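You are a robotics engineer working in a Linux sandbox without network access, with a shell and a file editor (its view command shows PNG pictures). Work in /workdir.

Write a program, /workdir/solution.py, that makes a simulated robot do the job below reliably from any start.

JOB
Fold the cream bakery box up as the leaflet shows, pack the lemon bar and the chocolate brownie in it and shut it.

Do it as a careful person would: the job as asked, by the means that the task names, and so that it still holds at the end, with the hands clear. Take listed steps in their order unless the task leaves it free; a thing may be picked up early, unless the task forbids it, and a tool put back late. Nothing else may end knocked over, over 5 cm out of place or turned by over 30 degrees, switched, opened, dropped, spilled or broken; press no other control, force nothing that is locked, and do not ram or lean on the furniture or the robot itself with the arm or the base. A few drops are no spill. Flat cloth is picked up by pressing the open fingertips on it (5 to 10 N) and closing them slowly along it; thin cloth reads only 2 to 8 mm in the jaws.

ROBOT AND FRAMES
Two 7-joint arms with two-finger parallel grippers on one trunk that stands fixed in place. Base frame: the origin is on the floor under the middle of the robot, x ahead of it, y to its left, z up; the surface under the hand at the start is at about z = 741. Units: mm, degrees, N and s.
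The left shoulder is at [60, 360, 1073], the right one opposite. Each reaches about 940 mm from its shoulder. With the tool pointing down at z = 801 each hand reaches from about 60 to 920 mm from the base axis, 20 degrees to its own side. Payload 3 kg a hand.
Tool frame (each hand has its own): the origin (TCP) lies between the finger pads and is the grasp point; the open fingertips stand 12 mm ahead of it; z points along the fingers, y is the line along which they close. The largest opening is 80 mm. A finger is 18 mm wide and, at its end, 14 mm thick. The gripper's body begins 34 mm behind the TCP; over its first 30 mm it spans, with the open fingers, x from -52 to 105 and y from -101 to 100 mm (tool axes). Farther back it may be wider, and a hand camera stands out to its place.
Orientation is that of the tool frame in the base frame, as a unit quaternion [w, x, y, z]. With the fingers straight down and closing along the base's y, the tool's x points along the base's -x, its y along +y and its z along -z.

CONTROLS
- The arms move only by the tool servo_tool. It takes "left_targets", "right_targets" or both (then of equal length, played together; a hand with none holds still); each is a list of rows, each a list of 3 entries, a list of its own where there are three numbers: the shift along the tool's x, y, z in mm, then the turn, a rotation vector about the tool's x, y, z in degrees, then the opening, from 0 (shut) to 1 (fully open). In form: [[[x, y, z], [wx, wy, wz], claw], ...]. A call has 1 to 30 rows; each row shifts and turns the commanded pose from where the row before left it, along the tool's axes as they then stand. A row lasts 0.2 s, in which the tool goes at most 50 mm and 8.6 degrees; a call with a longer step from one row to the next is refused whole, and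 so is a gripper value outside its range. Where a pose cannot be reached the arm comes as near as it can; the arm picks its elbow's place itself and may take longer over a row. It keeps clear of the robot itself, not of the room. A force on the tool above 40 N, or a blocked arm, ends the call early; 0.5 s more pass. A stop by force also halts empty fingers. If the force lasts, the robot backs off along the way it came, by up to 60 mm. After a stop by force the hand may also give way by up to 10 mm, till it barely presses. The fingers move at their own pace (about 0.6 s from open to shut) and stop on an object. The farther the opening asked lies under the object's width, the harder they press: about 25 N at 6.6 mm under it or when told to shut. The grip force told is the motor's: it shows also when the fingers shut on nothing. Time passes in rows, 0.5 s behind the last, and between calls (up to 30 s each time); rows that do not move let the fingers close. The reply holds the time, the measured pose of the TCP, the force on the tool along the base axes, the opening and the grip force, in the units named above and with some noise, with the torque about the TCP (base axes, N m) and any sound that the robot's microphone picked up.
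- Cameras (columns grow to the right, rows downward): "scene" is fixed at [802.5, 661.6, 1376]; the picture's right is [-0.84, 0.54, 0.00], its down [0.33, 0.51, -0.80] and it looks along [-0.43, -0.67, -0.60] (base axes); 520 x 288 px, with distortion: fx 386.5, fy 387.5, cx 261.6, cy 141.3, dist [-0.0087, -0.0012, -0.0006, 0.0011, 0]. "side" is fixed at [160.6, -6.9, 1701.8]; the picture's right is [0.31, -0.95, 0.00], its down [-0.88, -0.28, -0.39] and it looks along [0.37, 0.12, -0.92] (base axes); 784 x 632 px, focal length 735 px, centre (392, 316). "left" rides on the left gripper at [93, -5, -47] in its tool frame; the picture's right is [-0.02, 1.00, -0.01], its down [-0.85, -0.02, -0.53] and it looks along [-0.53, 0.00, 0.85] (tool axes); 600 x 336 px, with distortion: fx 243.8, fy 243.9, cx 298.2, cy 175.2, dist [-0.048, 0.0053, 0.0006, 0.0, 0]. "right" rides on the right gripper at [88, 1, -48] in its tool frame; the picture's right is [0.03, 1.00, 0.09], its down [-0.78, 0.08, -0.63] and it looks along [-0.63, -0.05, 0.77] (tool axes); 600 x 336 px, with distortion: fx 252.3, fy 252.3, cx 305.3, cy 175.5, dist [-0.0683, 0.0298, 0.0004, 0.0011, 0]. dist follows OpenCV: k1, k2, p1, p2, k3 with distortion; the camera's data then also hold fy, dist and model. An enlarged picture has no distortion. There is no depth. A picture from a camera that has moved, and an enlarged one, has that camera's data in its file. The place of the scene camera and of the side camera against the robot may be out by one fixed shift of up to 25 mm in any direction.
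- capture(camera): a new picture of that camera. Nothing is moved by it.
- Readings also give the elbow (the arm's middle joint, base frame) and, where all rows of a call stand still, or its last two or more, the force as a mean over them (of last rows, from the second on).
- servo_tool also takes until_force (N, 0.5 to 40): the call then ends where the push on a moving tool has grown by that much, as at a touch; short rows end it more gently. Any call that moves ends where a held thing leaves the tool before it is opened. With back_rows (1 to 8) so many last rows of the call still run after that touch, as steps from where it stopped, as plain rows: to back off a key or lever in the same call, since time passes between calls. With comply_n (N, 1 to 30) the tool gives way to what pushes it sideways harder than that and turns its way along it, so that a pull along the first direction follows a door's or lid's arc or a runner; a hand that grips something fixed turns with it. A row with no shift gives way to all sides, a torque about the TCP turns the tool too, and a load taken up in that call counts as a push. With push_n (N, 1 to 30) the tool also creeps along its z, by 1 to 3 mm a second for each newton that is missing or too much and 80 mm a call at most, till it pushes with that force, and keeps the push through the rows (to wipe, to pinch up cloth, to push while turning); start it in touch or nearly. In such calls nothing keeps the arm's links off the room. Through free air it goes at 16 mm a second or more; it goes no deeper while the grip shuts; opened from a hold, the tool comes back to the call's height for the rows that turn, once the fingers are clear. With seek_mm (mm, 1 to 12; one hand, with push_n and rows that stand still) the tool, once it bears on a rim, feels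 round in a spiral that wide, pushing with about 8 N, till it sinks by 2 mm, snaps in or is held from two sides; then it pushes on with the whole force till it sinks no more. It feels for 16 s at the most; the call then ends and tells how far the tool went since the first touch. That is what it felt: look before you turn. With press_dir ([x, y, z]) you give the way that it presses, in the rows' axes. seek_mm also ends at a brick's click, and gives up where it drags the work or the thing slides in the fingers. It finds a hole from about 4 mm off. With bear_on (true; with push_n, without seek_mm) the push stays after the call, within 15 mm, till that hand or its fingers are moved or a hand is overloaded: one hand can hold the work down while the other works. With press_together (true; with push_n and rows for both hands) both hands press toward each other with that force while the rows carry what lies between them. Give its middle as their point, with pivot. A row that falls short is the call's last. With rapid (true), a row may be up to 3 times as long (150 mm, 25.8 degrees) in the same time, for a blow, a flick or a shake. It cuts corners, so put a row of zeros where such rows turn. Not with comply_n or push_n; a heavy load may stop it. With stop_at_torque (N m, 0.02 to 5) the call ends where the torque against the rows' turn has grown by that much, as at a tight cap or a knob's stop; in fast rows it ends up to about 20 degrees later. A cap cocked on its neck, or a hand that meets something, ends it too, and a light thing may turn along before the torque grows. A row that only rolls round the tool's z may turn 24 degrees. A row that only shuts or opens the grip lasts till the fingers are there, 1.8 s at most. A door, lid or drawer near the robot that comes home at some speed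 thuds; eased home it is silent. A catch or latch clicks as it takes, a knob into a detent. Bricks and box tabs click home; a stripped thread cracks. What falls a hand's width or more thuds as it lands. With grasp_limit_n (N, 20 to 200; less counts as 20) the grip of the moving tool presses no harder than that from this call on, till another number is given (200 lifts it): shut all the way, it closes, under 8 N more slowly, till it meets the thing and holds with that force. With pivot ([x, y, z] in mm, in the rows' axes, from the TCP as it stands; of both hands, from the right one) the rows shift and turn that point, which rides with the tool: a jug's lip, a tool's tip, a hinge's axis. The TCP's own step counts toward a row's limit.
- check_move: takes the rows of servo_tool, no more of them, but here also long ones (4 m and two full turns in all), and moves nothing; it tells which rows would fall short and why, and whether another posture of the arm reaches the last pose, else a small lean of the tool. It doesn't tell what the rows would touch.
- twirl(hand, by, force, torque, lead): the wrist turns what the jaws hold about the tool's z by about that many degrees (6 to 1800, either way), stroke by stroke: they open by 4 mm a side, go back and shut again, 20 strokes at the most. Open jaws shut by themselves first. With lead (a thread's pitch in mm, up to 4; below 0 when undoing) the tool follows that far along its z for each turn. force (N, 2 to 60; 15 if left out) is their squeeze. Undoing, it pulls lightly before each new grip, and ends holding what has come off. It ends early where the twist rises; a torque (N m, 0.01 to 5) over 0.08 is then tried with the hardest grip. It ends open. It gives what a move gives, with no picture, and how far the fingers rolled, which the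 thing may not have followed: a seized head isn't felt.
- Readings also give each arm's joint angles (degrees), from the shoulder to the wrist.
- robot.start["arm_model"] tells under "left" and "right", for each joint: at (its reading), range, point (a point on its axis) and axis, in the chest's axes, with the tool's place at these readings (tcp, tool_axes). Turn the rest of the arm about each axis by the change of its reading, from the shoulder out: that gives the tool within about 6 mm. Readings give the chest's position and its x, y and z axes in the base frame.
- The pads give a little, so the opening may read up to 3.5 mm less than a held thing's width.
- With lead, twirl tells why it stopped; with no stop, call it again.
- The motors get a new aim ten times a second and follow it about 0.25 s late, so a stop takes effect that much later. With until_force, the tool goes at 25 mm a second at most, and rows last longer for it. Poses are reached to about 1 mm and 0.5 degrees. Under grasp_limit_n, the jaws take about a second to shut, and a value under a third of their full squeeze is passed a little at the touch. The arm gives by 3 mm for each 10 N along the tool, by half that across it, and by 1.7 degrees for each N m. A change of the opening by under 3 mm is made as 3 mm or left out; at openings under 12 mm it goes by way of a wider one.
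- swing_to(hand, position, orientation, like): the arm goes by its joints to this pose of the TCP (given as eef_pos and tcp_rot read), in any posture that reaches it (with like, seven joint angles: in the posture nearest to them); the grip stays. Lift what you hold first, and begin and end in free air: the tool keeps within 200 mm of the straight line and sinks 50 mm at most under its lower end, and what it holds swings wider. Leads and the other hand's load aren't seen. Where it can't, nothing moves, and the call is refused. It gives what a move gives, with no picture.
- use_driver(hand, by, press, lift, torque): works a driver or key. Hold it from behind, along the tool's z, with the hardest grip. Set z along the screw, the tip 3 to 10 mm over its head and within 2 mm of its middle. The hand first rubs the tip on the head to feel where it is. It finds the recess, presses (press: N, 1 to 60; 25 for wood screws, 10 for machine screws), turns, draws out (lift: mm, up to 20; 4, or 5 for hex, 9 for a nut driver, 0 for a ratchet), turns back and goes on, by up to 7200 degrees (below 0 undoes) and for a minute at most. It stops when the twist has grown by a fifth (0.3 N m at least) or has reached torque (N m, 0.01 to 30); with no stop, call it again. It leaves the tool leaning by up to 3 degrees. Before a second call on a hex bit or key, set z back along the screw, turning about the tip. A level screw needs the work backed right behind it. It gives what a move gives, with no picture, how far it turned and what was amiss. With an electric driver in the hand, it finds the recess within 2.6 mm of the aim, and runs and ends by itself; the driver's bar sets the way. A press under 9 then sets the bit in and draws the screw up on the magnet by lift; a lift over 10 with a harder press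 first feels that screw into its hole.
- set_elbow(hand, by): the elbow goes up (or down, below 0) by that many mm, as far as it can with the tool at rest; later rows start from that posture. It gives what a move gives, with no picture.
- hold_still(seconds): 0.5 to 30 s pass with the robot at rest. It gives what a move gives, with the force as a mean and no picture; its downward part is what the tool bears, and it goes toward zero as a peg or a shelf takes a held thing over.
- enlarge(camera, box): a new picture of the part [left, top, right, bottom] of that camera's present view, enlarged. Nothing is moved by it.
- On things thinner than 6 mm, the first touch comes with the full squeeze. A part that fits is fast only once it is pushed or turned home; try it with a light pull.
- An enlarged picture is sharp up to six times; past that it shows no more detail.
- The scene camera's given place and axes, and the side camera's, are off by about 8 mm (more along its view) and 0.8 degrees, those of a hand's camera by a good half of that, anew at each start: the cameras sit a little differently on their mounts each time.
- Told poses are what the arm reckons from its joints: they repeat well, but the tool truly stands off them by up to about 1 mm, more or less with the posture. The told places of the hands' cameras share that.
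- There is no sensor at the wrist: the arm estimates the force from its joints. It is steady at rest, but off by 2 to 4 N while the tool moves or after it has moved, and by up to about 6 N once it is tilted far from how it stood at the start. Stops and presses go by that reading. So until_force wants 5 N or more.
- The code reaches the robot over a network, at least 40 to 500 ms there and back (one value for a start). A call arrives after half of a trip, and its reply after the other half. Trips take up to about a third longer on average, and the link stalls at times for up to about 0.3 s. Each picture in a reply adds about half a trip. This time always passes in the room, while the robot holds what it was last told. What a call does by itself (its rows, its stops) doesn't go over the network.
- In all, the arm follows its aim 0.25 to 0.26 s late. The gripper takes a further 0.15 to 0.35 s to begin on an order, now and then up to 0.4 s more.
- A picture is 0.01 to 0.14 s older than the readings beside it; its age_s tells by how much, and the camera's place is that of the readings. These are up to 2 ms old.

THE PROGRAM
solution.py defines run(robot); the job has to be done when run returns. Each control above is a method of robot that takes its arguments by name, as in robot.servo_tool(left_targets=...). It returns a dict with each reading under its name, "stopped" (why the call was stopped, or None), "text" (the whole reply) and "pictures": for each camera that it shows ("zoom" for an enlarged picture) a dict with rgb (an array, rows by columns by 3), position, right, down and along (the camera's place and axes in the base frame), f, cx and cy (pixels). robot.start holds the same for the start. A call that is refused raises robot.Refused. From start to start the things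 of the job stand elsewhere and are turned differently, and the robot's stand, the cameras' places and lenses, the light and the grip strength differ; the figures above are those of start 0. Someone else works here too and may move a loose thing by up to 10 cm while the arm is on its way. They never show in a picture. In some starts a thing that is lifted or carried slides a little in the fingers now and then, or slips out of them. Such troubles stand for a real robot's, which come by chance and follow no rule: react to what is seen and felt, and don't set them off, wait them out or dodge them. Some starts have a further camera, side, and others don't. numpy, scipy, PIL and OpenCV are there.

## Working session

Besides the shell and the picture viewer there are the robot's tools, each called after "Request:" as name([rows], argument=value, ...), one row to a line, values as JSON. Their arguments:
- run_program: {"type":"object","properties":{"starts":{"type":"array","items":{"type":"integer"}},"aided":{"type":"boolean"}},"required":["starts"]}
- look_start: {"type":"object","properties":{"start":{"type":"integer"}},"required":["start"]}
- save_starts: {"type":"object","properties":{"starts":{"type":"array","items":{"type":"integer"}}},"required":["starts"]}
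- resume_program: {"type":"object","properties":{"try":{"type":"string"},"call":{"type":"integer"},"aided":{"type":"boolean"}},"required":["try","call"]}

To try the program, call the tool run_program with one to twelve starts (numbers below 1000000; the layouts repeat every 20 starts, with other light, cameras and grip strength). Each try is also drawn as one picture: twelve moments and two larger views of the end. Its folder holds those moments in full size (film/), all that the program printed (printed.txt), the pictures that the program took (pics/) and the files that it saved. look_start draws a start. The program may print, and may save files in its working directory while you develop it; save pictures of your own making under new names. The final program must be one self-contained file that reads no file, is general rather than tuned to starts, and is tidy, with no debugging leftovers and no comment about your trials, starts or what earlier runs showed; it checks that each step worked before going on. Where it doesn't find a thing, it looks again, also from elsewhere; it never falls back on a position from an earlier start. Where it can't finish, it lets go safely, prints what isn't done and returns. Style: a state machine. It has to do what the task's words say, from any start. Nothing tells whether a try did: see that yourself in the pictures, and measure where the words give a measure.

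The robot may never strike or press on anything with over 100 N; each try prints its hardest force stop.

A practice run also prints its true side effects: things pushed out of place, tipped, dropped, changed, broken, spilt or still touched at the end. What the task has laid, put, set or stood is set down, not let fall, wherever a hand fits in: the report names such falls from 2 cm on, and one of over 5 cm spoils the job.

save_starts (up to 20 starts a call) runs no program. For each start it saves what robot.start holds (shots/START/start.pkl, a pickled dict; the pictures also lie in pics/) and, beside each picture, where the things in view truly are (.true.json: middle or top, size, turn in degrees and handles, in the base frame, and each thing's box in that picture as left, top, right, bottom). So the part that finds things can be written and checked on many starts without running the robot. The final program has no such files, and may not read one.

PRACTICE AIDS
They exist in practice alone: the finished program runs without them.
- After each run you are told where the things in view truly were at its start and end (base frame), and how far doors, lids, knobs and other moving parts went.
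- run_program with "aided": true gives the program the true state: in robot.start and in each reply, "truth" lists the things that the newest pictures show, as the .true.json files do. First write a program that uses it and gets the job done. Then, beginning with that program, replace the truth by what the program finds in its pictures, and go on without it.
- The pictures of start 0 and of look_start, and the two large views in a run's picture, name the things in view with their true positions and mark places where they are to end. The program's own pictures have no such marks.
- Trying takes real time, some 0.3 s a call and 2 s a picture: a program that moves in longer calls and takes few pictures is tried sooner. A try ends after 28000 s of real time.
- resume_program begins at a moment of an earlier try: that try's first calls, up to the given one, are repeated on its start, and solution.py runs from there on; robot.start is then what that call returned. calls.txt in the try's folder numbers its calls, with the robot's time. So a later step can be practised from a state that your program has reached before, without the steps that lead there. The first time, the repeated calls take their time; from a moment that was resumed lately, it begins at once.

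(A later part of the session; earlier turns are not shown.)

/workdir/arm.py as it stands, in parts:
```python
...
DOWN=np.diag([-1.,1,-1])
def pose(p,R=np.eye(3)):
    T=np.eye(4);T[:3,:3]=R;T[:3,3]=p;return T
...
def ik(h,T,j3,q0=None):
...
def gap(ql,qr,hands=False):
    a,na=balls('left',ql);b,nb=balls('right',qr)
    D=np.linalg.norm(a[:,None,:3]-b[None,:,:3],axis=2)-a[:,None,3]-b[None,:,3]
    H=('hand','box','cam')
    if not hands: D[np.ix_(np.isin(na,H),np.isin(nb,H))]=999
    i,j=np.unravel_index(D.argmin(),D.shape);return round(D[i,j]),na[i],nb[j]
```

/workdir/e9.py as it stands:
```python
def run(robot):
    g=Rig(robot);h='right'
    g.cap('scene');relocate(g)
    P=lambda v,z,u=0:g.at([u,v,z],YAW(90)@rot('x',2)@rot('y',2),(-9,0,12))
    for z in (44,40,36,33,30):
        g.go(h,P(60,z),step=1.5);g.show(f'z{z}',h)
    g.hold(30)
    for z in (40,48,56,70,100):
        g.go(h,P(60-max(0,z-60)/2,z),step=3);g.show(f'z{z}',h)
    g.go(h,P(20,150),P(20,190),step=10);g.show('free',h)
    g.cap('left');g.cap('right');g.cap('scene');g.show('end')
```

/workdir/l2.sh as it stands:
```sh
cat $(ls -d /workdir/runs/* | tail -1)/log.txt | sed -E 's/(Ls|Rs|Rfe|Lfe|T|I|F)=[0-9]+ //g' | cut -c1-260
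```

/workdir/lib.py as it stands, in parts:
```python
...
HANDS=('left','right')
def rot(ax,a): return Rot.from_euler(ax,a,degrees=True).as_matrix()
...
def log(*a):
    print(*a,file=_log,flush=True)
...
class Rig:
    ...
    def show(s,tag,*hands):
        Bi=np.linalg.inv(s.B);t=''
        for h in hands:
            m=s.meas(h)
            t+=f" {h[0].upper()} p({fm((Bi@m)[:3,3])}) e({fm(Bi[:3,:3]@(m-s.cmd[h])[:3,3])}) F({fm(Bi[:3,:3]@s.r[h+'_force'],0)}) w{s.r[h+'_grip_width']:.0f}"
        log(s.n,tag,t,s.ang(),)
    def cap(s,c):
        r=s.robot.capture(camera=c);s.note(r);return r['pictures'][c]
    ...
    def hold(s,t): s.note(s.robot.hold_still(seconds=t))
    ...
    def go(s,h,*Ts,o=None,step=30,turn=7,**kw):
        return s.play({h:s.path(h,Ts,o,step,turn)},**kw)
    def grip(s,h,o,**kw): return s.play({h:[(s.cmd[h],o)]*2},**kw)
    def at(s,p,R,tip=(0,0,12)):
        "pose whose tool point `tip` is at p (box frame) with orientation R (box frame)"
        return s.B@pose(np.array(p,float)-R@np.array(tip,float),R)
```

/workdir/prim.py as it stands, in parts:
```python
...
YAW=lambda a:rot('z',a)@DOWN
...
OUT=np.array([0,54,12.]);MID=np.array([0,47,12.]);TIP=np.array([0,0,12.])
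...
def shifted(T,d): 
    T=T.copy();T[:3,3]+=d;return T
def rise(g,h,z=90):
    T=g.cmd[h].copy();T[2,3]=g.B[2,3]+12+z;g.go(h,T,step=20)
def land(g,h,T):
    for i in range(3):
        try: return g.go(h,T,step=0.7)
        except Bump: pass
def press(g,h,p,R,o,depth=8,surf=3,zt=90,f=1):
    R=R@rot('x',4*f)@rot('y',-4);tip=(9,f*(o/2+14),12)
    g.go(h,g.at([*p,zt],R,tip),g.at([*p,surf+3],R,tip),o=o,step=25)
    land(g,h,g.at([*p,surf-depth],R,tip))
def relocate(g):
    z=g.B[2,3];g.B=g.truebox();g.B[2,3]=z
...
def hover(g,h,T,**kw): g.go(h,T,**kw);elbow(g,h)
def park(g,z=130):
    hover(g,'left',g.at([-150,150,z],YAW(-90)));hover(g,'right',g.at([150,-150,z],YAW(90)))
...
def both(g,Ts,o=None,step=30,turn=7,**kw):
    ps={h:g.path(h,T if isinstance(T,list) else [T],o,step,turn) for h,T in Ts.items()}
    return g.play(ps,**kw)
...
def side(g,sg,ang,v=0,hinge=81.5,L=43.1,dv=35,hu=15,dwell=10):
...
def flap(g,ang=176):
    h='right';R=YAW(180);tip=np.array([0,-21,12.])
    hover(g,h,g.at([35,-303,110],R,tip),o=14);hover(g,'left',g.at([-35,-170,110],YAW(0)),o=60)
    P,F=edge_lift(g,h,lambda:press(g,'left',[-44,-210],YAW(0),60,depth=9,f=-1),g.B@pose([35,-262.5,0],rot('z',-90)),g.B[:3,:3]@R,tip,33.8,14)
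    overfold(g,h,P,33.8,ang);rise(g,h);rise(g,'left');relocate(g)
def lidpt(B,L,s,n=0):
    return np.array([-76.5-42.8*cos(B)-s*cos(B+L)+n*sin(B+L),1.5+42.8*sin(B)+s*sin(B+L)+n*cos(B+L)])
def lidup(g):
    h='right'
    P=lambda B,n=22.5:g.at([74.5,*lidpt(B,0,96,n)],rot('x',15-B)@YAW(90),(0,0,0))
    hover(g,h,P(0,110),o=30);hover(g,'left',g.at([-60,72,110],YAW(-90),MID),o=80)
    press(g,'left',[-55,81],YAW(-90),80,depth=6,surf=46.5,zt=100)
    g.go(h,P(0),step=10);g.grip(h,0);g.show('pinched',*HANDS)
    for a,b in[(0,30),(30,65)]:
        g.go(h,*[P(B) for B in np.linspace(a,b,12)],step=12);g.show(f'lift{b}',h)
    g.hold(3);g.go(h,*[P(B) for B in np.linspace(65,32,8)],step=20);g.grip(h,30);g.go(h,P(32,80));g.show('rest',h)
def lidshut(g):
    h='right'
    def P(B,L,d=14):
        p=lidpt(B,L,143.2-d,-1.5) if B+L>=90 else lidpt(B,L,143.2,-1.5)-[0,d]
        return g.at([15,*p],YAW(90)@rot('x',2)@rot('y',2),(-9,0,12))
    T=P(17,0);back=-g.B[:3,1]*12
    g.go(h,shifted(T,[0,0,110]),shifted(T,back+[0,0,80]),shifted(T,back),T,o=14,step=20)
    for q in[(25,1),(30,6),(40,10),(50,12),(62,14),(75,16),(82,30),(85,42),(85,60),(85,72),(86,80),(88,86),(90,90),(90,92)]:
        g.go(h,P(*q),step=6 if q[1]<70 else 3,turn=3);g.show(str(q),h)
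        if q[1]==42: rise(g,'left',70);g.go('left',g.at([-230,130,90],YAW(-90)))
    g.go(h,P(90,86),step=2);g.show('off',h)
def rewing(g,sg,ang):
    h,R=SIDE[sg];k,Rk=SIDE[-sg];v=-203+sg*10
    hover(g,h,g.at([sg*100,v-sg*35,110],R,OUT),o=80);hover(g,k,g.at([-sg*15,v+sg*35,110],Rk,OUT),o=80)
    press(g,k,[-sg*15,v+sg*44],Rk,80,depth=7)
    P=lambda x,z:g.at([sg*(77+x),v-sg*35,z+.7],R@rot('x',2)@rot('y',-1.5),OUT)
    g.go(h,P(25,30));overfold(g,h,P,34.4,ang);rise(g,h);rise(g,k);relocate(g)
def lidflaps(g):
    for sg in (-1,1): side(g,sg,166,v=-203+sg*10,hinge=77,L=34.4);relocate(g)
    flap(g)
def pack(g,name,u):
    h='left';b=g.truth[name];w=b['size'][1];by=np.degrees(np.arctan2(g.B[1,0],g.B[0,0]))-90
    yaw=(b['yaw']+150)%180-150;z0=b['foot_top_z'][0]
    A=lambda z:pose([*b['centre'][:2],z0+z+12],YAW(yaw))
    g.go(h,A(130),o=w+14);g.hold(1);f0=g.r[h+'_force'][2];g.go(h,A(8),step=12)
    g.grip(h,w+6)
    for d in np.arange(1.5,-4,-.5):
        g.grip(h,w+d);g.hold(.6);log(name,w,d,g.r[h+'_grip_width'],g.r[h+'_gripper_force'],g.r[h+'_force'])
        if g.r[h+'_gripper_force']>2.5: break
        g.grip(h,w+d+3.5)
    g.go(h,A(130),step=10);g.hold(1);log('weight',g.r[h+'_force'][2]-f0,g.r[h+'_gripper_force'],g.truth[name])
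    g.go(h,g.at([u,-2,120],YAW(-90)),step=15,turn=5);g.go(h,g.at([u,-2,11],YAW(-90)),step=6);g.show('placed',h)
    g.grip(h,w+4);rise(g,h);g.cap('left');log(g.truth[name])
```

```bash
cd /workdir && ./l2.sh
```

```text
resumed /workdir/runs/045_start10/states.pkl
382 z44  R p(-0.3,51.4,56.5) e(0.1,-0.0,0.2) F(1,-1,0) w14 Lbe=90 Rbe=90 B=90 lid=91 flap=102 Lw=90 Rw=97 box(616,-109,736,-51,t0)
383 z40  R p(-0.2,51.4,52.8) e(0.3,-0.0,0.5) F(0,-1,1) w14 Lbe=90 Rbe=90 B=91 lid=92 flap=102 Lw=90 Rw=97 box(616,-109,736,-51,t0)
384 z36  R p(-0.1,51.5,51.7) e(0.3,0.1,3.4) F(0,-3,7) w14 Lbe=90 Rbe=90 B=91 lid=92 flap=102 Lw=90 Rw=97 box(616,-109,736,-51,t0)
385 z33  R p(-0.1,51.5,51.4) e(0.3,0.1,6.1) F(-0,-6,13) w14 Lbe=90 Rbe=90 B=91 lid=92 flap=102 Lw=90 Rw=97 box(616,-109,736,-51,t0)
386 z30  R p(-0.0,51.6,51.2) e(0.4,0.1,8.9) F(-1,-9,19) w14 Lbe=90 Rbe=90 B=91 lid=92 flap=102 Lw=90 Rw=97 box(616,-109,736,-51,t0)
388 z40  R p(-0.7,51.4,52.7) e(-0.2,-0.0,0.4) F(0,-1,0) w14 Lbe=90 Rbe=90 B=90 lid=93 flap=102 Lw=90 Rw=97 box(616,-109,736,-51,t0)
389 z48  R p(-0.9,51.9,60.9) e(-0.5,0.6,0.6) F(-1,-1,-1) w14 Lbe=90 Rbe=90 B=89 lid=90 flap=102 Lw=90 Rw=97 box(616,-109,736,-51,t0)
390 z56  R p(-0.3,51.2,68.4) e(0.1,-0.2,0.1) F(-0,-2,-1) w14 Lbe=89 Rbe=89 B=88 lid=88 flap=102 Lw=90 Rw=97 box(616,-109,736,-51,t0)
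391 z70  R p(-0.5,46.3,82.9) e(-0.1,-0.1,0.6) F(0,0,-1) w14 Lbe=89 Rbe=89 B=86 lid=84 flap=102 Lw=90 Rw=97 box(616,-109,736,-51,t0)
392 z100  R p(-0.2,31.5,112.4) e(0.2,0.1,0.1) F(-0,0,-1) w14 Lbe=89 Rbe=89 B=84 lid=72 flap=102 Lw=90 Rw=97 box(616,-109,736,-51,t0)
393 free  R p(-0.4,10.8,202.5) e(0.0,-0.7,0.2) F(1,-1,-1) w14 Lbe=86 Rbe=86 B=52 lid=56 flap=102 Lw=90 Rw=97 box(616,-109,736,-51,t0)
396 end  Lbe=86 lid=56 flap=102 Lw=90 Rw=97 box(616,-109,736,-51,t0)
```

```bash
cd /workdir; grep -n "dragged\| end\|edge" runs/041_start10/log.txt | cut -c1-100; head -2 runs/041_start10/log.txt | cut -c1-100; sed -n 160,182p runs/041_start10/calls.txt | tr '\n' ';'; python - <<'E'
s=open('prim.py').read()
a=s.index('def lidup(');b=s.index('def rewing')
s=s[:a]+'''def lidup(g):
    h='right'
    P=lambda B,n=22.5,u=77:g.at([u,*lidpt(B,0,96,n)],rot('x',15-B)@YAW(90),(0,0,0))
    hover(g,h,P(0,110,84),o=56);hover(g,'left',g.at([-60,72,110],YAW(-90),MID),o=80)
    press(g,'left',[-55,81],YAW(-90),80,depth=9,surf=46.5,zt=100)
    g.go(h,P(0,u=84),step=10);g.go(h,(P(0),24),step=1.5);g.grip(h,0);g.show('pinched',*HANDS)
    for a,b in[(0,30),(30,65)]:
        g.go(h,*[P(B) for B in np.linspace(a,b,12)],step=12);g.show(f'lift{b}',h)
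    g.hold(3);g.go(h,*[P(B) for B in np.linspace(65,28,8)],step=20);g.grip(h,60);g.go(h,P(28,80));g.show('rest',h)
def lidshut(g):
    h='right';o=56
    def P(B,L,d=14,u=55,lean=0):
        p=lidpt(B,L,143.2-d,-1.5) if B+L>=90 else lidpt(B,L,143.2,-1.5)-[0,d]
        return g.at([u,*p],rot('x',lean)@rot('y',15)@YAW(115),(-9,o/2,12))
    W=lambda L,u:g.at([u,*lidpt(90,L,95,20)],rot('y',-15)@YAW(-80),OUT)
    T=P(17,0,10);back=-g.B[:3,1]*12
    g.go(h,shifted(T,[0,0,120]),shifted(T,back+[0,0,80]),shifted(T,back),T,o=o,step=20)
    for q in[(25,1,10),(30,6,12),(40,10),(50,12),(62,14),(75,16),(87,20,22,55,8),(90,36,38,55,15)]:
        g.go(h,P(*q),step=6,turn=3);g.show(str(q),h)
    rise(g,'left',70);g.go('left',g.at([-125,72,90],YAW(-90),OUT),W(36,-125),W(36,-105),step=15);g.cap('scene');g.cap('left')
    both(g,{'left':W(36,-75),h:P(90,36,38,25,15)},step=3);g.show('squeeze',*HANDS);g.cap('scene')
    for L in(44,52,60,68): both(g,{'left':W(L,-75),h:P(90,L,42,25,15)},step=4);g.show(f'down{L}',*HANDS)
    both(g,{'left':W(68,-100),h:P(90,68,42,45,15)},step=4);g.show('caught',*HANDS)
    S=lambda v,z:g.at([-35,v,z],rot('x',-30)@YAW(-90)@rot('x',3),(-9,47,12))
    g.go('left',g.at([-110,100,80],YAW(-90),OUT),S(100,66),S(78,58),step=15);g.go('left',S(64,56),step=2);g.show('horn',*HANDS);land(g,'left',S(64,50));g.show('horn',*HANDS);g.cap('scene')
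    for L in(74,82): g.go(h,P(90,L,42,45,15),step=3);g.show(f'down{L}',*HANDS)
    g.go('left',S(66,58),S(110,80),g.at([-200,120,100],YAW(-90)),step=15)
    Q=lambda z:g.at([40,30,z],YAW(90)@rot('x',4)@rot('y',2),(-9,o/2,12))
    g.go(h,Q(58),step=3,turn=4)
    for z in(46,38,48,60,120): g.go(h,Q(z),step=2 if z<100 else 8);g.show(f'z{z}',h)
    g.hold(20);g.show('later',h)
'''+s[b:]
s=s.replace("side(g,sg,166,v=-203+sg*10,hinge=77,L=34.4);relocate(g)\n    flap(g)","side(g,sg,108,v=-203+sg*10,hinge=77,L=34.4,dwell=.5);relocate(g)\n    g.go('right',g.at([100,-300,130],YAW(180)));flap(g,162)")
s=s.replace("g.at([u,-2,11]","g.at([u,-2,12.5]").replace("np.arange(1.5,-4,-.5)","np.arange(-1,-4,-.5)")
open('prim.py','w').write(s)
open('e9.py','w').write('''def run(robot):
    g=Rig(robot)
    g.cap('side');g.cap('scene');relocate(g)
    lidflaps(g);park(g);g.go('right',g.at([150,-250,130],YAW(90)));g.cap('scene')
    pack(g,'lemon bar',-33);relocate(g);pack(g,'chocolate brownie',34)
    g.go('left',g.at([-150,100,120],YAW(-90)));g.cap('scene');relocate(g)
    lidup(g);lidshut(g)
    g.cap('left');g.cap('right');g.cap('scene');g.show('end')
''')
E
cat lib.py prim.py e9.py > solution.py
```

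```text
3:134 edge e3.7  L p(-0.4,188.2,13.8) e(-0.1,3.7,1.4) F(-1,6,1) w13 Ls=86 Rs=84 Lfe=88 Rfe=87 Lbe=86
23:161 end  Ls=89 Rs=89 Rfe=90 Lbe=85 F=89 T=81 I=98 box(459,-218,737,-50,t0)
25:171 dragged  L p(-55.4,222.1,18.7) e(1.0,-0.9,3.3) F(-2,-3,6) w79 R p(61.2,88.7,18.2) e(-0.5,-0.4
29:185 edge e3.4  L p(-164.3,-177.6,15.0) e(-3.4,0.1,1.6) F(-12,-1,4) w78 Ls=89 Rs=89 Rfe=90 Lbe=85 
38:201 edge e4.5  R p(165.4,-229.3,14.7) e(4.5,-1.0,1.3) F(12,-1,1) w78 Ls=89 Rs=89 Rfe=90 Lbe=85 Rb
resumed /workdir/runs/040_start10/states.pkl
   elbow right [-23.1, 3.5, 32.5, 153.8, -4.5, 23.6, -26.3] [-11.6, 3.1, 21.4, 153.9, -2.3, 23.4, -2
160 376.7 s servo_tool;161 378.3 s servo_tool;162 379.7 s swing_to;163 381.7 s servo_tool;164 384.7 s servo_tool;165 386.7 s servo_tool;166 389.5 s servo_tool;167 396.3 s servo_tool;168 403.0 s servo_tool;169 405.0 s servo_tool;170 406.8 s servo_tool;171 408.6 s servo_tool;172 410.4 s servo_tool;173 412.1 s servo_tool;174 413.7 s swing_to;175 416.7 s servo_tool;176 417.8 s swing_to;177 419.6 s servo_tool;178 421.1 s swing_to;179 422.8 s servo_tool;180 425.0 s servo_tool;181 426.8 s servo_tool;182 431.2 s servo_tool;
```

Request:
resume_program(try="041_start10", call=174, aided=true)

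```text
start 10: the program ran to its end; ended at 733 s after 149 calls; force stops 0; side effects: bake box lid is still touched; bake box right dust is still touched; bake box left dust is still touched; picture: runs/047_start10/film.png
truly, at the start (base frame, mm): cream bakery box middle [472.0, -193.0, 736.0], turned -174.0 degrees; lemon bar middle [460.0, 151.0, 758.0], turned 55.0 degrees; cream bakery box inside top [472.0, -195.0, 738.0], turned -174.0 degrees; chocolate brownie middle [536.0, 123.0, 758.0], turned -91.0 degrees; serving board middle [506.0, 153.0, 740.0], turned -116.0 degrees; cream bakery box back wall middle [481.0, -291.0, 736.0], turned to -0.0 degrees (shut 90.0, open 0.0); cream bakery box left back ear middle [584.0, -281.0, 736.0], turned to 0.0 degrees (shut 90.0, open 0.0); cream bakery box left side middle [574.0, -183.0, 736.0], turned to 0.0 degrees (shut 90.0, open 0.0); cream bakery box right back ear middle [379.0, -301.0, 736.0], turned to 0.0 degrees (shut 90.0, open 0.0); cream bakery box right side middle [369.0, -203.0, 736.0], turned to 0.0 degrees (shut 90.0, open 0.0); cream bakery box lid middle [490.0, -384.0, 736.0], turned to 0.0 degrees (shut 90.0, open 0.0); cream bakery box left lid wing middle [583.0, -378.0, 736.0], turned to 0.0 degrees (shut 90.0, open 0.0); cream bakery box front wall middle [462.0, -96.0, 736.0], turned to -0.0 degrees (shut 90.0, open 0.0); cream bakery box right lid wing middle [398.0, -396.0, 736.0], turned to 0.0 degrees (shut 90.0, open 0.0); cream bakery box wall top middle [460.0, -71.0, 736.0], turned to -0.0 degrees (shut 90.0, open 0.0); cream bakery box left front ear middle [565.0, -84.0, 736.0], turned to -0.0 degrees (shut 90.0, open 0.0)
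truly, at the end (base frame, mm): cream bakery box middle [631.0, -115.0, 736.0], turned 128.0 degrees; lemon bar middle [608.0, -89.0, 750.0], turned 38.0 degrees; cream bakery box inside top [630.0, -116.0, 738.0], turned 128.0 degrees; chocolate brownie middle [488.0, 171.0, 758.0], turned -88.0 degrees; cream bakery box left lid wing middle [661.0, -175.0, 821.0], turned to 133.3 degrees (shut 90.0, open 0.0); cream bakery box lid middle [613.0, -129.0, 828.0], turned to 46.9 degrees (shut 90.0, open 0.0); cream bakery box right lid wing middle [568.0, -54.0, 820.0], turned to 54.6 degrees (shut 90.0, open 0.0); cream bakery box lid flap middle [663.0, -90.0, 862.0], turned to 91.9 degrees (shut 90.0, open 0.0); cream bakery box right side middle [580.0, -50.0, 758.0], turned to 88.0 degrees (shut 90.0, open 0.0); cream bakery box left side middle [681.0, -179.0, 758.0], turned to 88.8 degrees (shut 90.0, open 0.0); cream bakery box wall top middle [689.0, -70.0, 780.0], turned to 81.8 degrees (shut 90.0, open 0.0); cream bakery box left back ear middle [611.0, -204.0, 758.0], turned to 96.4 degrees (shut 90.0, open 0.0); cream bakery box left front ear middle [723.0, -113.0, 759.0], turned to 89.5 degrees (shut 90.0, open 0.0); cream bakery box right back ear middle [540.0, -113.0, 759.0], turned to 96.6 degrees (shut 90.0, open 0.0); cream bakery box inner wall middle [686.0, -72.0, 759.0], turned to 97.2 degrees (shut 90.0, open 0.0); cream bakery box back wall middle [571.0, -162.0, 758.0], turned to 90.9 degrees (shut 90.0, open 0.0)
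truly, parts that move: cream bakery box back wall turns from 90 (shut) to 0 (open) degrees: -0 at the start, -0.1 to 90.9 on the way, 90.9 at the end; cream bakery box left back ear turns from 90 (shut) to 0 (open) degrees: 0 at the start, 0 to 96.4 on the way, 96.4 at the end; cream bakery box left side turns from 90 (shut) to 0 (open) degrees: 0 at the start, 0 to 90.5 on the way, 88.8 at the end; cream bakery box right back ear turns from 90 (shut) to 0 (open) degrees: 0 at the start, 0 to 96.6 on the way, 96.6 at the end; cream bakery box right side turns from 90 (shut) to 0 (open) degrees: 0 at the start, 0 to 90.4 on the way, 88 at the end; cream bakery box lid turns from 90 (shut) to 0 (open) degrees: 0 at the start, -0.5 to 46.9 on the way, 46.9 at the end; cream bakery box left lid wing turns from 90 (shut) to 0 (open) degrees: 0 at the start, 0 to 133.3 on the way, 133.3 at the end; cream bakery box front wall turns from 90 (shut) to 0 (open) degrees: -0 at the start, -0 to 90.9 on the way, 89.3 at the end
```

```bash
cd /workdir && ./l2.sh | sed -E 's/(Lbe|Rbe)=[0-9]+ //g' | grep -v "elbow\|seat\|raised\|name"
```

```text
resumed /workdir/runs/041_start10/states.pkl
187 edge e3.1  L p(-164.0,-177.4,14.8) e(-3.1,0.3,1.2) F(-12,-1,5) w78 box(604,-104,737,-48,t0)
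188 lifted  L p(-153.3,-174.6,34.8) e(-4.1,3.1,-1.8) F(-12,5,-1) w78 flap=1 Rw=33 box(611,-111,737,-50,t0)
   hinge [ -79.8 -182.2    0.9]
192 over108  L p(-122.2,-178.5,45.2) e(-0.5,-0.8,1.4) F(-6,-1,1) w79 flap=1 Rw=98 box(611,-111,737,-50,t0)
193 rest  L p(-149.8,-177.3,43.5) e(-0.7,0.3,0.3) F(-1,-1,-2) w80 flap=1 Rw=53 box(611,-111,737,-50,t0)
[48.7, 32.7, 7.1, 121.3, -4.3, 28.0, -79.4] [-1.2, 23.8, -0.5, 152.2, -32.8, -1.3, -10.8]
203 edge e3.3  R p(164.2,-229.0,14.7) e(3.3,-0.7,1.3) F(11,-0,1) w79 flap=1 Rw=53 box(611,-112,737,-50,t0)
204 lifted  R p(153.8,-230.6,37.6) e(4.4,-2.3,1.2) F(10,-5,1) w78 flap=1 Lw=41 Rw=53 box(611,-113,737,-51,t0)
   hinge [  76.2 -226.3    0.7]
208 over108  R p(123.8,-228.5,44.2) e(1.7,-0.2,0.6) F(6,0,-1) w79 flap=1 Lw=102 Rw=53 box(612,-114,737,-51,t0)
209 rest  R p(149.0,-228.4,43.7) e(-0.3,-0.2,0.7) F(-1,-1,-1) w80 flap=1 Lw=58 Rw=53 box(612,-114,737,-51,t0)
[45.5, 46.4, 7.8, 99.4, -3.1, 37.0, -86.4] [-26.1, 24.8, 19.2, 141.0, -32.7, 15.2, -17.3]
220 edge e4.5  R p(35.0,-317.3,13.2) e(-0.3,-4.5,0.9) F(3,-14,6) w12 flap=1 Lw=55 Rw=53 box(612,-114,737,-51,t0)
221 lifted  R p(35.9,-305.7,35.2) e(0.6,-3.0,0.4) F(5,-10,1) w13 flap=41 Lw=55 Rw=53 box(613,-111,737,-51,t0)
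   hinge [  35.9 -264.5    0.7]
225 over162  R p(36.2,-256.3,27.5) e(0.9,0.8,2.5) F(-0,-1,4) w14 flap=154 Lw=55 Rw=53 box(613,-111,737,-50,t0)
226 rest  R p(35.0,-303.6,41.1) e(-0.2,-0.5,-0.2) F(1,-1,1) w14 flap=92 Lw=55 Rw=53 box(613,-111,737,-50,t0)
lemon bar 44.0 -1.0 42.9 0.9 [-0.6, -0.3, -1.1]
lemon bar 44.0 -1.5 41.4 1.6 [-0.6, -0.1, -1.2]
   stopped: stopped in row 2 (left hand): the held thing left the tool; the commanded pose is now the measured one
lemon bar 44.0 -2.0 42.0 1.2 [-0.6, -0.4, -1.3]
   stopped: stopped in row 2 (left hand): the held thing left the tool; the commanded pose is now the measured one
lemon bar 44.0 -2.5 40.5 3.1 [-1.3, -0.3, 1.5]
255 placed  L p(-32.8,-2.1,24.0) e(0.1,-0.1,-0.5) F(-0,-0,-2) w40 flap=92 Lw=55 box(612,-110,737,-51,t0)
chocolate brownie 44.0 -1.0 41.7 1.4 [-1.3, 0.7, -0.6]
chocolate brownie 44.0 -1.5 41.4 1.5 [-1.3, 0.8, -1.3]
   stopped: stopped in row 2 (left hand): the held thing left the tool; the commanded pose is now the measured one
chocolate brownie 44.0 -2.0 42.0 1.1 [-0.6, 1.2, -0.8]
   stopped: stopped in row 2 (left hand): the held thing left the tool; the commanded pose is now the measured one
chocolate brownie 44.0 -2.5 41.7 1.4 [-0.7, 1.0, -0.6]
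chocolate brownie 44.0 -3.0 41.1 1.8 [-0.6, 1.1, -0.7]
   stopped: stopped in row 2 (left hand): the held thing left the tool; the commanded pose is now the measured one
chocolate brownie 44.0 -3.5 40.2 2.1 [-0.6, 1.2, -0.7]
287 placed  L p(33.9,-2.2,24.0) e(-0.2,-0.2,-0.5) F(-1,-1,0) w44 Lw=55 box(611,-110,736,-51,t0)
300 pinched  L p(-105.6,72.8,61.2) e(2.3,-0.0,7.4) F(-2,-2,12) w80 R p(76.5,-214.7,24.1) e(-0.5,0.6,0.1) F(-0,2,1) w3 flap=92 Lw=90 Rw=53 box(612,-112,737,-51,t0)
301 lift30  R p(78.0,-187.3,90.9) e(1.0,-1.9,0.5) F(2,-5,-1) w3 B=15 lid=11 flap=92 Lw=90 Rw=53 box(612,-112,741,-51,t3)
302 lift65  R p(77.7,-116.6,137.9) e(0.8,-1.8,1.0) F(2,-5,0) w3 B=59 lid=4 flap=92 Lw=90 box(613,-112,739,-51,t2)
306 rest  R p(76.5,-161.8,137.2) e(-0.5,-0.3,-0.1) F(-0,-1,-0) w60 B=26 flap=92 Lw=55 box(612,-111,736,-52,t0)
308 (25, 1, 10)  R p(86.3,-241.3,75.6) e(-0.0,-0.3,0.5) F(-1,-1,-2) w56 flap=92 Lw=53 box(612,-111,736,-52,t0)
309 (30, 6, 12)  R p(86.7,-226.9,98.6) e(0.5,-0.3,0.7) F(-1,-1,-0) w56 lid=2 flap=92 Lw=53 box(612,-111,736,-51,t0)
310 (40, 10)  R p(85.7,-198.7,127.3) e(-0.6,0.1,-0.5) F(0,-2,-1) w56 lid=5 flap=92 Lw=53 box(612,-111,736,-51,t0)
311 (50, 12)  R p(86.1,-169.6,150.6) e(-0.3,-0.7,0.5) F(-1,-1,-1) w56 lid=7 flap=92 Lw=53 box(612,-111,737,-51,t0)
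312 (62, 14)  R p(86.2,-129.8,168.1) e(-0.1,-0.8,0.2) F(0,-1,-0) w56 lid=9 flap=92 Lw=53 box(613,-111,737,-51,t0)
313 (75, 16)  R p(85.8,-83.3,176.7) e(-0.5,-0.2,0.6) F(1,-2,-1) w56 lid=9 flap=92 Lw=53 Rw=53 box(613,-111,737,-51,t0)
314 (87, 20, 22, 55, 8)  R p(86.3,-42.1,165.3) e(0.0,-0.5,0.2) F(-1,-2,-0) w56 lid=15 flap=92 Lw=53 Rw=53 box(613,-111,737,-51,t0)
315 (90, 36, 38, 55, 15)  R p(86.0,-13.8,135.9) e(-0.3,-0.4,0.8) F(-1,-2,0) w56 lid=35 flap=92 Lw=53 Rw=53 box(613,-111,737,-51,t0)
320 squeeze  L p(-135.5,-12.8,107.6) e(-6.1,1.1,0.4) F(-24,-1,3) w80 R p(68.3,-15.1,135.9) e(12.1,-1.8,0.8) F(24,1,-3) w59 B=90 lid=31 flap=92 Lw=121 Rw=53 box(629,-117,738,-48,t1)
322 down44  L p(-134.7,-1.9,97.3) e(-5.2,3.6,0.7) F(-19,4,3) w80 R p(65.5,-7.5,127.2) e(9.2,-2.7,4.2) F(16,-5,6) w58 B=85 lid=43 flap=92 Lw=131 Rw=53 box(632,-119,736,-51,t0)
323 down52  L p(-128.7,0.3,90.0) e(0.7,-1.0,5.1) F(-6,-1,10) w80 R p(60.1,3.2,117.5) e(3.8,-1.6,4.9) F(7,-5,9) w58 B=90 lid=46 flap=92 Lw=133 Rw=61 box(627,-117,737,-53,t0)
   SHORT right [ -0.2  -2.  -14.3]  | , 1.0]]
324 short  L p(-128.2,5.1,84.9) e(1.3,-1.3,12.6) F(-10,-4,22) w80 R p(61.7,10.4,114.3) e(5.3,-2.5,13.2) F(7,-11,23) w58 B=91 lid=47 flap=92 Lw=132 Rw=56 box(631,-115,736,-52,t0)
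[25.9, 29.6, 10.3, 127.1, -5.7, 6.6, -91.7] [27.2, 31.9, -11.8, 110.3, 45.2, 40.1, -84.7]
every row is in reach
```

```bash
cd /workdir && ls runs/047_start10/pics/*.png | tail -4; ls runs/047_start10/film; python - <<'E'
import cv2,glob,numpy as np
f=sorted(glob.glob('runs/047_start10/pics/*.png'))[-3:]
im=[cv2.resize(cv2.imread(x),(600,336)) for x in f]+[cv2.resize(cv2.imread('runs/047_start10/film.png')[620:980,:640],(600,336))]
cv2.imwrite('v/b.png',np.vstack([np.hstack(im[:2]),np.hstack(im[2:])]))
E
```

```text
runs/047_start10/pics/340_scene.png
runs/047_start10/pics/367_scene.png
runs/047_start10/pics/368_left.png
runs/047_start10/pics/370_scene.png
00_301s.png
01_337s.png
02_377s.png
03_403s.png
04_439s.png
05_488s.png
06_546s.png
07_594s.png
08_659s.png
09_665s.png
10_723s.png
11_733s.png
```

View /workdir/v/b.png

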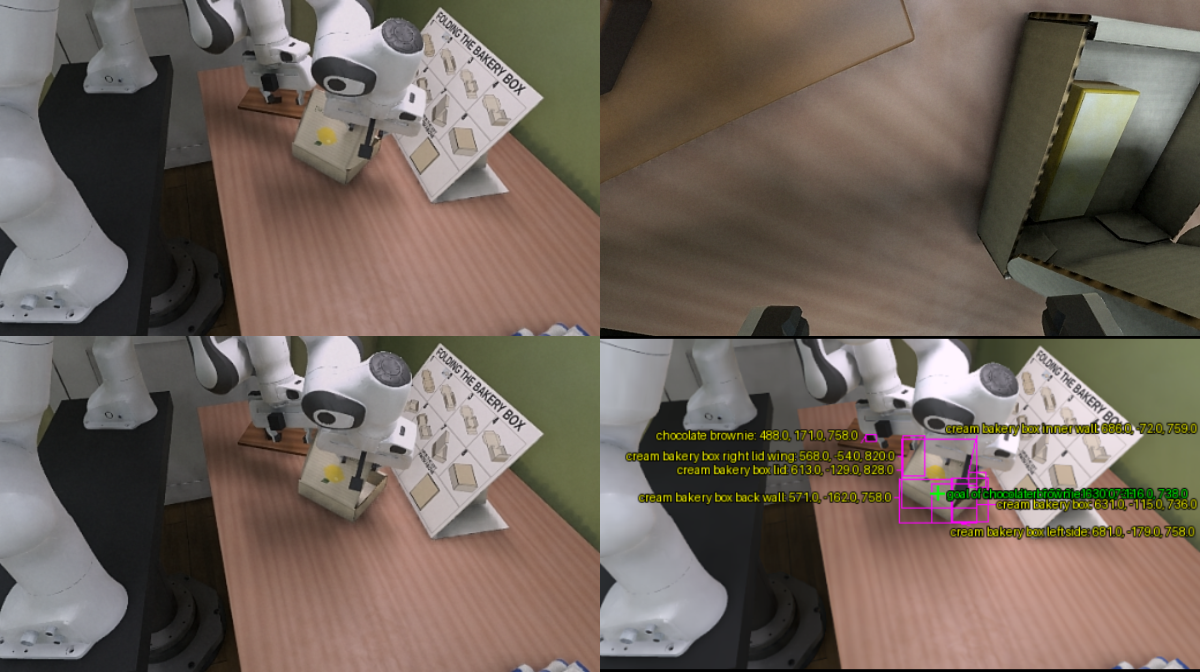

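```bash
cd /workdir; cat > geo.py <<'E'
import numpy as np
from arm import *
from scipy.spatial import cKDTree
sin=lambda a:np.sin(np.radians(a));cos=lambda a:np.cos(np.radians(a))
YAW=lambda a:rot('z',a)@DOWN
def box(x,y,z,d=4):
    g=np.stack(np.meshgrid(*[np.linspace(a,b,int(abs(b-a)/d)+2) for a,b in(x,y,z)],indexing='ij'),-1)
    m=np.ones(g.shape[:3],bool);m[1:-1,1:-1,1:-1]=0;return g[m]
BODY=np.vstack([box((-22,22),(-101,101),(-60,-34)),box((-31,31),(-101,101),(-100,-60)),box((-52,105),(-25,25),(-70,-34)),box((-48,48),(-48,48),(-330,-100),8)])
def at(p,R,tip): return pose(np.array(p,float)-R@np.array(tip,float),R)
ap=lambda T,P:P@T[:3,:3].T+T[:3,3]
def lidpt(B,L,s,n=0): return np.array([-76.5-42.8*cos(B)-s*cos(B+L)+n*sin(B+L),1.5+42.8*sin(B)+s*sin(B+L)+n*cos(B+L)])
def lid(B,L): return np.array([[u,*lidpt(B,L,s,-1.5)] for u in np.linspace(-78.5,78.5,40) for s in np.linspace(0,145,37)]+[[u,*lidpt(B,L,145,n)] for u in np.linspace(-66,66,30) for n in np.linspace(0,34,9)])
dist=lambda A,B:round(cKDTree(A).query(B)[0].min())
if __name__=='__main__':
  o=56;Bx=pose([613,-111,736-1073],rot('z',-51))
  for ll,lt,ly,rl in[(0,15,10,15),(25,15,0,15),(25,15,10,15),(30,15,10,20),(30,20,10,20),(35,20,15,20),(35,10,15,20)]:
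    out=[]
    for L in (34,40,68):
      R=at([25,*lidpt(90,L,103,-1.5)],rot('x',rl)@rot('y',15)@YAW(115),(-9,o/2,12))
      W=at([-76,*lidpt(90,L,95,14)],rot('x',ll)@rot('y',-lt)@YAW(-90+ly),(0,54,12))
      ql,qr=ik('left',Bx@W,5),ik('right',Bx@R,20)
      out+=[(dist(ap(W,BODY),lid(90,L)),dist(ap(R,BODY),lid(90,L)),dist(ap(R,BODY),ap(W,BODY)),gap(ql,qr)[0],ql[4:6].round())]
    print(ll,lt,ly,rl,out)
E
python geo.py; sed -n 312,322p runs/047_start10/calls.txt | tr '\n' ';'
```

```text
0 15 10 15 [(0, 6, 27, 98, array([ 4., 13.])), (2, 9, 25, 98, array([ 5., 13.])), (19, 27, 19, 97, array([7., 9.]))]
25 15 0 15 [(13, 6, 17, 96, array([-67.,  24.])), (17, 9, 17, 96, array([-68.,  24.])), (29, 27, 16, 96, array([-76.,  22.]))]
25 15 10 15 [(12, 6, 14, 97, array([-67.,  25.])), (17, 9, 14, 97, array([-68.,  24.])), (29, 27, 15, 94, array([-76.,  22.]))]
30 15 10 20 [(16, 9, 14, 90, array([-73.,  29.])), (20, 12, 15, 89, array([-74.,  28.])), (27, 31, 15, 76, array([-81.,  27.]))]
30 20 10 20 [(16, 9, 20, 89, array([-84.,  25.])), (20, 12, 20, 87, array([-86.,  25.])), (27, 31, 21, 73, array([-94.,  24.]))]
35 20 15 20 [(19, 9, 20, 75, array([-88.,  31.])), (23, 12, 21, 73, array([-89.,  30.])), (25, 31, 21, 61, array([-96.,  29.]))]
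35 10 15 20 [(19, 9, 9, 69, array([-68.,  38.])), (23, 12, 9, 68, array([-69.,  38.])), (24, 31, 10, 58, array([-75.,  36.]))]
312 716.2 s servo_tool;313 718.3 s servo_tool;314 719.5 s servo_tool;315 722.9 s servo_tool;316 723.2 s capture;317 723.6 s capture;318 727.2 s servo_tool;319 727.5 s capture;320 729.3 s servo_tool;321 730.9 s servo_tool;322 732.5 s servo_tool;
```

```bash
cd /workdir && python - <<'E'
s=open('prim.py').read()
a=s.index('def lidshut(');b=s.index("    S=lambda v,z")
s=s[:a]+'''def lidshut(g,first=True):
    h='right';o=56
    def P(B,L,d=14,u=55,lean=0):
        p=lidpt(B,L,143.2-d,-1.5) if B+L>=90 else lidpt(B,L,143.2,-1.5)-[0,d]
        return g.at([u,*p],rot('x',lean)@rot('y',15)@YAW(115),(-9,o/2,12))
    W=lambda L,u:g.at([u,*lidpt(90,L,95,16)],rot('x',25)@rot('y',-15)@YAW(-90),OUT)
    T=P(17,0,10);back=-g.B[:3,1]*12
    if first:
        g.go(h,shifted(T,[0,0,120]),shifted(T,back+[0,0,80]),shifted(T,back),T,o=o,step=20)
        for q in[(25,1,10),(30,6,12),(40,10),(50,12),(62,14),(75,16),(87,20,22,55,8)]:
            g.go(h,P(*q),step=6,turn=3);g.show(str(q),h)
    g.go(h,P(90,38,38,55,15),step=6)
    rise(g,'left',70);g.go('left',g.at([-125,72,90],YAW(-90),OUT),W(38,-125),W(38,-105),step=15,turn=3)
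    both(g,{'left':W(38,-77),h:P(90,38,38,28,15)},step=3);g.show('squeeze',*HANDS);g.cap('scene')
    for L in(44,52,60,68): both(g,{'left':W(L,-77),h:P(90,L,42,28,15)},step=4);g.show(f'down{L}',*HANDS)
    both(g,{'left':W(68,-100),h:P(90,68,42,45,15)},step=4);g.show('caught',*HANDS)
'''+s[b:]
open('prim.py','w').write(s)
open('e9.py','w').write('''def run(robot):
    g=Rig(robot)
    lidshut(g,False)
    g.cap('left');g.cap('right');g.cap('scene');g.show('end')
''')
E
cat lib.py prim.py e9.py > solution.py
```

```text
(no output)
```

Request:
resume_program(try="047_start10", call=313, aided=true)

```text
start 10: the program ran to its end; ended at 734 s after 10 calls; force stops 0; side effects: bake box lid is still touched; bake box left dust is still touched; bake box right dust is still touched; picture: runs/048_start10/film.png
truly, at the start (base frame, mm): cream bakery box middle [472.0, -193.0, 736.0], turned -174.0 degrees; lemon bar middle [460.0, 151.0, 758.0], turned 55.0 degrees; cream bakery box inside top [472.0, -195.0, 738.0], turned -174.0 degrees; chocolate brownie middle [536.0, 123.0, 758.0], turned -91.0 degrees; serving board middle [506.0, 153.0, 740.0], turned -116.0 degrees; cream bakery box back wall middle [481.0, -291.0, 736.0], turned to -0.0 degrees (shut 90.0, open 0.0); cream bakery box left back ear middle [584.0, -281.0, 736.0], turned to 0.0 degrees (shut 90.0, open 0.0); cream bakery box left side middle [574.0, -183.0, 736.0], turned to 0.0 degrees (shut 90.0, open 0.0); cream bakery box right back ear middle [379.0, -301.0, 736.0], turned to 0.0 degrees (shut 90.0, open 0.0); cream bakery box right side middle [369.0, -203.0, 736.0], turned to 0.0 degrees (shut 90.0, open 0.0); cream bakery box lid middle [490.0,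 -384.0, 736.0], turned to 0.0 degrees (shut 90.0, open 0.0); cream bakery box left lid wing middle [583.0, -378.0, 736.0], turned to 0.0 degrees (shut 90.0, open 0.0); cream bakery box front wall middle [462.0, -96.0, 736.0], turned to -0.0 degrees (shut 90.0, open 0.0); cream bakery box right lid wing middle [398.0, -396.0, 736.0], turned to 0.0 degrees (shut 90.0, open 0.0); cream bakery box wall top middle [460.0, -71.0, 736.0], turned to -0.0 degrees (shut 90.0, open 0.0); cream bakery box left front ear middle [565.0, -84.0, 736.0], turned to -0.0 degrees (shut 90.0, open 0.0)
truly, at the end (base frame, mm): cream bakery box middle [630.0, -94.0, 736.0], turned 144.0 degrees; lemon bar middle [601.0, -74.0, 750.0], turned 54.0 degrees; cream bakery box inside top [629.0, -96.0, 738.0], turned 144.0 degrees; chocolate brownie middle [488.0, 172.0, 758.0], turned -92.0 degrees; cream bakery box left lid wing middle [695.0, -154.0, 818.0], turned to 49.2 degrees (shut 90.0, open 0.0); cream bakery box lid middle [618.0, -111.0, 826.0], turned to 48.5 degrees (shut 90.0, open 0.0); cream bakery box right lid wing middle [563.0, -56.0, 815.0], turned to 90.0 degrees (shut 90.0, open 0.0); cream bakery box right side middle [564.0, -46.0, 758.0], turned to 88.8 degrees (shut 90.0, open 0.0); cream bakery box left side middle [697.0, -142.0, 758.0], turned to 88.3 degrees (shut 90.0, open 0.0); cream bakery box left back ear middle [640.0, -182.0, 759.0], turned to 107.8 degrees (shut 90.0, open 0.0); cream bakery box lid flap middle [656.0, -58.0, 858.0], turned to 91.9 degrees (shut 90.0, open 0.0); cream bakery box back wall middle [586.0, -156.0, 758.0], turned to 91.4 degrees (shut 90.0, open 0.0); cream bakery box right back ear middle [544.0, -113.0, 758.0], turned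 to 107.5 degrees (shut 90.0, open 0.0); cream bakery box wall top middle [673.0, -34.0, 780.0], turned to 84.1 degrees (shut 90.0, open 0.0); cream bakery box inner wall middle [671.0, -38.0, 759.0], turned to 94.9 degrees (shut 90.0, open 0.0); cream bakery box front wall middle [675.0, -32.0, 758.0], turned to 89.3 degrees (shut 90.0, open 0.0)
truly, parts that move: cream bakery box back wall turns from 90 (shut) to 0 (open) degrees: -0 at the start, -0.1 to 91.4 on the way, 91.4 at the end; cream bakery box left back ear turns from 90 (shut) to 0 (open) degrees: 0 at the start, 0 to 107.8 on the way, 107.8 at the end; cream bakery box left side turns from 90 (shut) to 0 (open) degrees: 0 at the start, 0 to 88.8 on the way, 88.3 at the end; cream bakery box right back ear turns from 90 (shut) to 0 (open) degrees: 0 at the start, 0 to 107.5 on the way, 107.5 at the end; cream bakery box right side turns from 90 (shut) to 0 (open) degrees: 0 at the start, 0 to 88.8 on the way, 88.8 at the end; cream bakery box lid turns from 90 (shut) to 0 (open) degrees: 0 at the start, -0.5 to 48.5 on the way, 48.5 at the end; cream bakery box left lid wing turns from 90 (shut) to 0 (open) degrees: 0 at the start, 0 to 102.2 on the way, 49.2 at the end; cream bakery box front wall turns from 90 (shut) to 0 (open) degrees: -0 at the start, -0 to 89.7 on the way, 89.3 at the end
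```

```bash
cd /workdir && ./l2.sh | sed -E 's/(Lbe|Rbe)=[0-9]+ //g' | grep -v "elbow\|seat\|raised\|name"
```

```text
resumed /workdir/runs/047_start10/states.pkl
319 squeeze  L p(-133.9,-4.0,106.6) e(-1.6,0.4,-0.5) F(-6,-1,1) w79 R p(61.8,-10.7,134.4) e(2.6,-0.3,1.4) F(6,3,-0) w57 B=90 lid=32 flap=92 Lw=57 Rw=92 box(624,-96,736,-38,t0)
321 down44  L p(-133.6,2.2,99.2) e(-1.4,0.1,-0.1) F(-5,-0,-1) w79 R p(61.3,-4.5,126.0) e(2.1,0.3,3.0) F(5,1,4) w57 B=90 lid=37 flap=92 Lw=61 Rw=93 box(624,-96,737,-38,t0)
322 down52  L p(-133.1,9.1,88.6) e(-0.9,-0.1,0.5) F(-7,-1,1) w79 R p(61.4,4.5,115.7) e(2.0,-0.4,3.0) F(4,-0,5) w56 B=91 lid=45 flap=92 Lw=60 Rw=95 box(623,-97,738,-38,t1)
323 down60  L p(-133.7,13.2,79.0) e(-1.5,-1.6,3.2) F(-8,-3,5) w79 R p(64.1,12.7,106.7) e(4.8,-0.2,5.7) F(7,-3,9) w57 B=91 lid=46 flap=92 Lw=57 Rw=94 box(628,-96,736,-37,t0)
   SHORT right [ -1.4  -3.9 -14.3]  | 
324 short  L p(-133.9,17.1,64.9) e(-1.6,-1.5,2.0) F(-8,-3,4) w79 R p(65.8,18.6,101.8) e(6.5,-0.6,13.3) F(9,-7,22) w58 B=91 lid=48 flap=92 Lw=51 Rw=90 box(630,-94,736,-36,t0)
[59.2, 34.6, -25.3, 122.7, -57.3, 7.7, -47.9] [27.4, 33.9, -11.3, 109.5, 46.4, 36.4, -84.8]
every row is in reach
```

```bash
cd /workdir && python - <<'E'
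s=open('prim.py').read()
s=s.replace("""    rise(g,'left',70);g.go('left',g.at([-125,72,90],YAW(-90),OUT),W(38,-125),W(38,-105),step=15,turn=3)
    both(g,{'left':W(38,-77),h:P(90,38,38,28,15)},step=3);g.show('squeeze',*HANDS);g.cap('scene')
""","""    rise(g,'left',70);g.show('risen');g.go('left',g.at([-125,72,90],YAW(-90),OUT),W(38,-125),W(38,-105),step=15,turn=3);g.show('beside',*HANDS);log(g.r['left_joint angles'])
    for d in (21,14,7,0): both(g,{'left':W(38,-77-d),h:P(90,38,38,28+d,15)},step=2);g.show('squeeze',*HANDS);g.cap('right');g.cap('left')
    return
""")
open('prim.py','w').write(s)
E
cat lib.py prim.py e9.py > solution.py
```

```text
(no output)
```

Request:
resume_program(try="047_start10", call=313, aided=true)

```text
start 10: the program ran to its end; ended at 736 s after 18 calls; force stops 0; side effects: bake box right dust is still touched; bake box left dust is still touched; bake box lid is still touched; picture: runs/049_start10/film.png
truly, at the start (base frame, mm): cream bakery box middle [472.0, -193.0, 736.0], turned -174.0 degrees; lemon bar middle [460.0, 151.0, 758.0], turned 55.0 degrees; cream bakery box inside top [472.0, -195.0, 738.0], turned -174.0 degrees; chocolate brownie middle [536.0, 123.0, 758.0], turned -91.0 degrees; serving board middle [506.0, 153.0, 740.0], turned -116.0 degrees; cream bakery box back wall middle [481.0, -291.0, 736.0], turned to -0.0 degrees (shut 90.0, open 0.0); cream bakery box left back ear middle [584.0, -281.0, 736.0], turned to 0.0 degrees (shut 90.0, open 0.0); cream bakery box left side middle [574.0, -183.0, 736.0], turned to 0.0 degrees (shut 90.0, open 0.0); cream bakery box right back ear middle [379.0, -301.0, 736.0], turned to 0.0 degrees (shut 90.0, open 0.0); cream bakery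 box right side middle [369.0, -203.0, 736.0], turned to 0.0 degrees (shut 90.0, open 0.0); cream bakery box lid middle [490.0, -384.0, 736.0], turned to 0.0 degrees (shut 90.0, open 0.0); cream bakery box left lid wing middle [583.0, -378.0, 736.0], turned to 0.0 degrees (shut 90.0, open 0.0); cream bakery box front wall middle [462.0, -96.0, 736.0], turned to -0.0 degrees (shut 90.0, open 0.0); cream bakery box right lid wing middle [398.0, -396.0, 736.0], turned to 0.0 degrees (shut 90.0, open 0.0); cream bakery box wall top middle [460.0, -71.0, 736.0], turned to -0.0 degrees (shut 90.0, open 0.0); cream bakery box left front ear middle [565.0, -84.0, 736.0], turned to -0.0 degrees (shut 90.0, open 0.0)
truly, at the end (base frame, mm): cream bakery box middle [627.0, -101.0, 737.0], turned 141.0 degrees; lemon bar middle [600.0, -81.0, 751.0], turned 51.0 degrees; cream bakery box inside top [626.0, -103.0, 738.0], turned 141.0 degrees; chocolate brownie middle [488.0, 172.0, 758.0], turned -92.0 degrees; cream bakery box left lid wing middle [668.0, -170.0, 838.0], turned to 97.3 degrees (shut 90.0, open 0.0); cream bakery box lid middle [600.0, -135.0, 843.0], turned to 30.3 degrees (shut 90.0, open 0.0); cream bakery box right lid wing middle [547.0, -72.0, 838.0], turned to 77.7 degrees (shut 90.0, open 0.0); cream bakery box lid flap middle [631.0, -96.0, 897.0], turned to 91.9 degrees (shut 90.0, open 0.0); cream bakery box right side middle [564.0, -50.0, 759.0], turned to 88.8 degrees (shut 90.0, open 0.0); cream bakery box left back ear middle [626.0, -194.0, 759.0], turned to 89.4 degrees (shut 90.0, open 0.0); cream bakery box left side middle [691.0, -153.0, 759.0], turned to 88.8 degrees (shut 90.0, open 0.0); cream bakery box back wall middle [579.0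, -161.0, 759.0], turned to 88.3 degrees (shut 90.0, open 0.0); cream bakery box right front ear middle [631.0, -10.0, 759.0], turned to 89.5 degrees (shut 90.0, open 0.0); cream bakery box right back ear middle [537.0, -122.0, 759.0], turned to 89.4 degrees (shut 90.0, open 0.0); cream bakery box wall top middle [674.0, -44.0, 780.0], turned to 84.6 degrees (shut 90.0, open 0.0); cream bakery box left front ear middle [716.0, -78.0, 759.0], turned to 89.5 degrees (shut 90.0, open 0.0)
truly, parts that move: cream bakery box back wall turns from 90 (shut) to 0 (open) degrees: -0 at the start, -0 to 90.6 on the way, 88.3 at the end; cream bakery box left back ear turns from 90 (shut) to 0 (open) degrees: 0 at the start, 0 to 90.1 on the way, 89.4 at the end; cream bakery box left side turns from 90 (shut) to 0 (open) degrees: 0 at the start, 0 to 88.8 on the way, 88.8 at the end; cream bakery box right back ear turns from 90 (shut) to 0 (open) degrees: 0 at the start, 0 to 90 on the way, 89.4 at the end; cream bakery box right side turns from 90 (shut) to 0 (open) degrees: 0 at the start, 0 to 88.8 on the way, 88.8 at the end; cream bakery box lid turns from 90 (shut) to 0 (open) degrees: 0 at the start, 0 to 37 on the way, 30.3 at the end; cream bakery box left lid wing turns from 90 (shut) to 0 (open) degrees: 0 at the start, 0 to 97.3 on the way, 97.3 at the end; cream bakery box front wall turns from 90 (shut) to 0 (open) degrees: -0 at the start, -0 to 89.4 on the way, 89.3 at the end
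```

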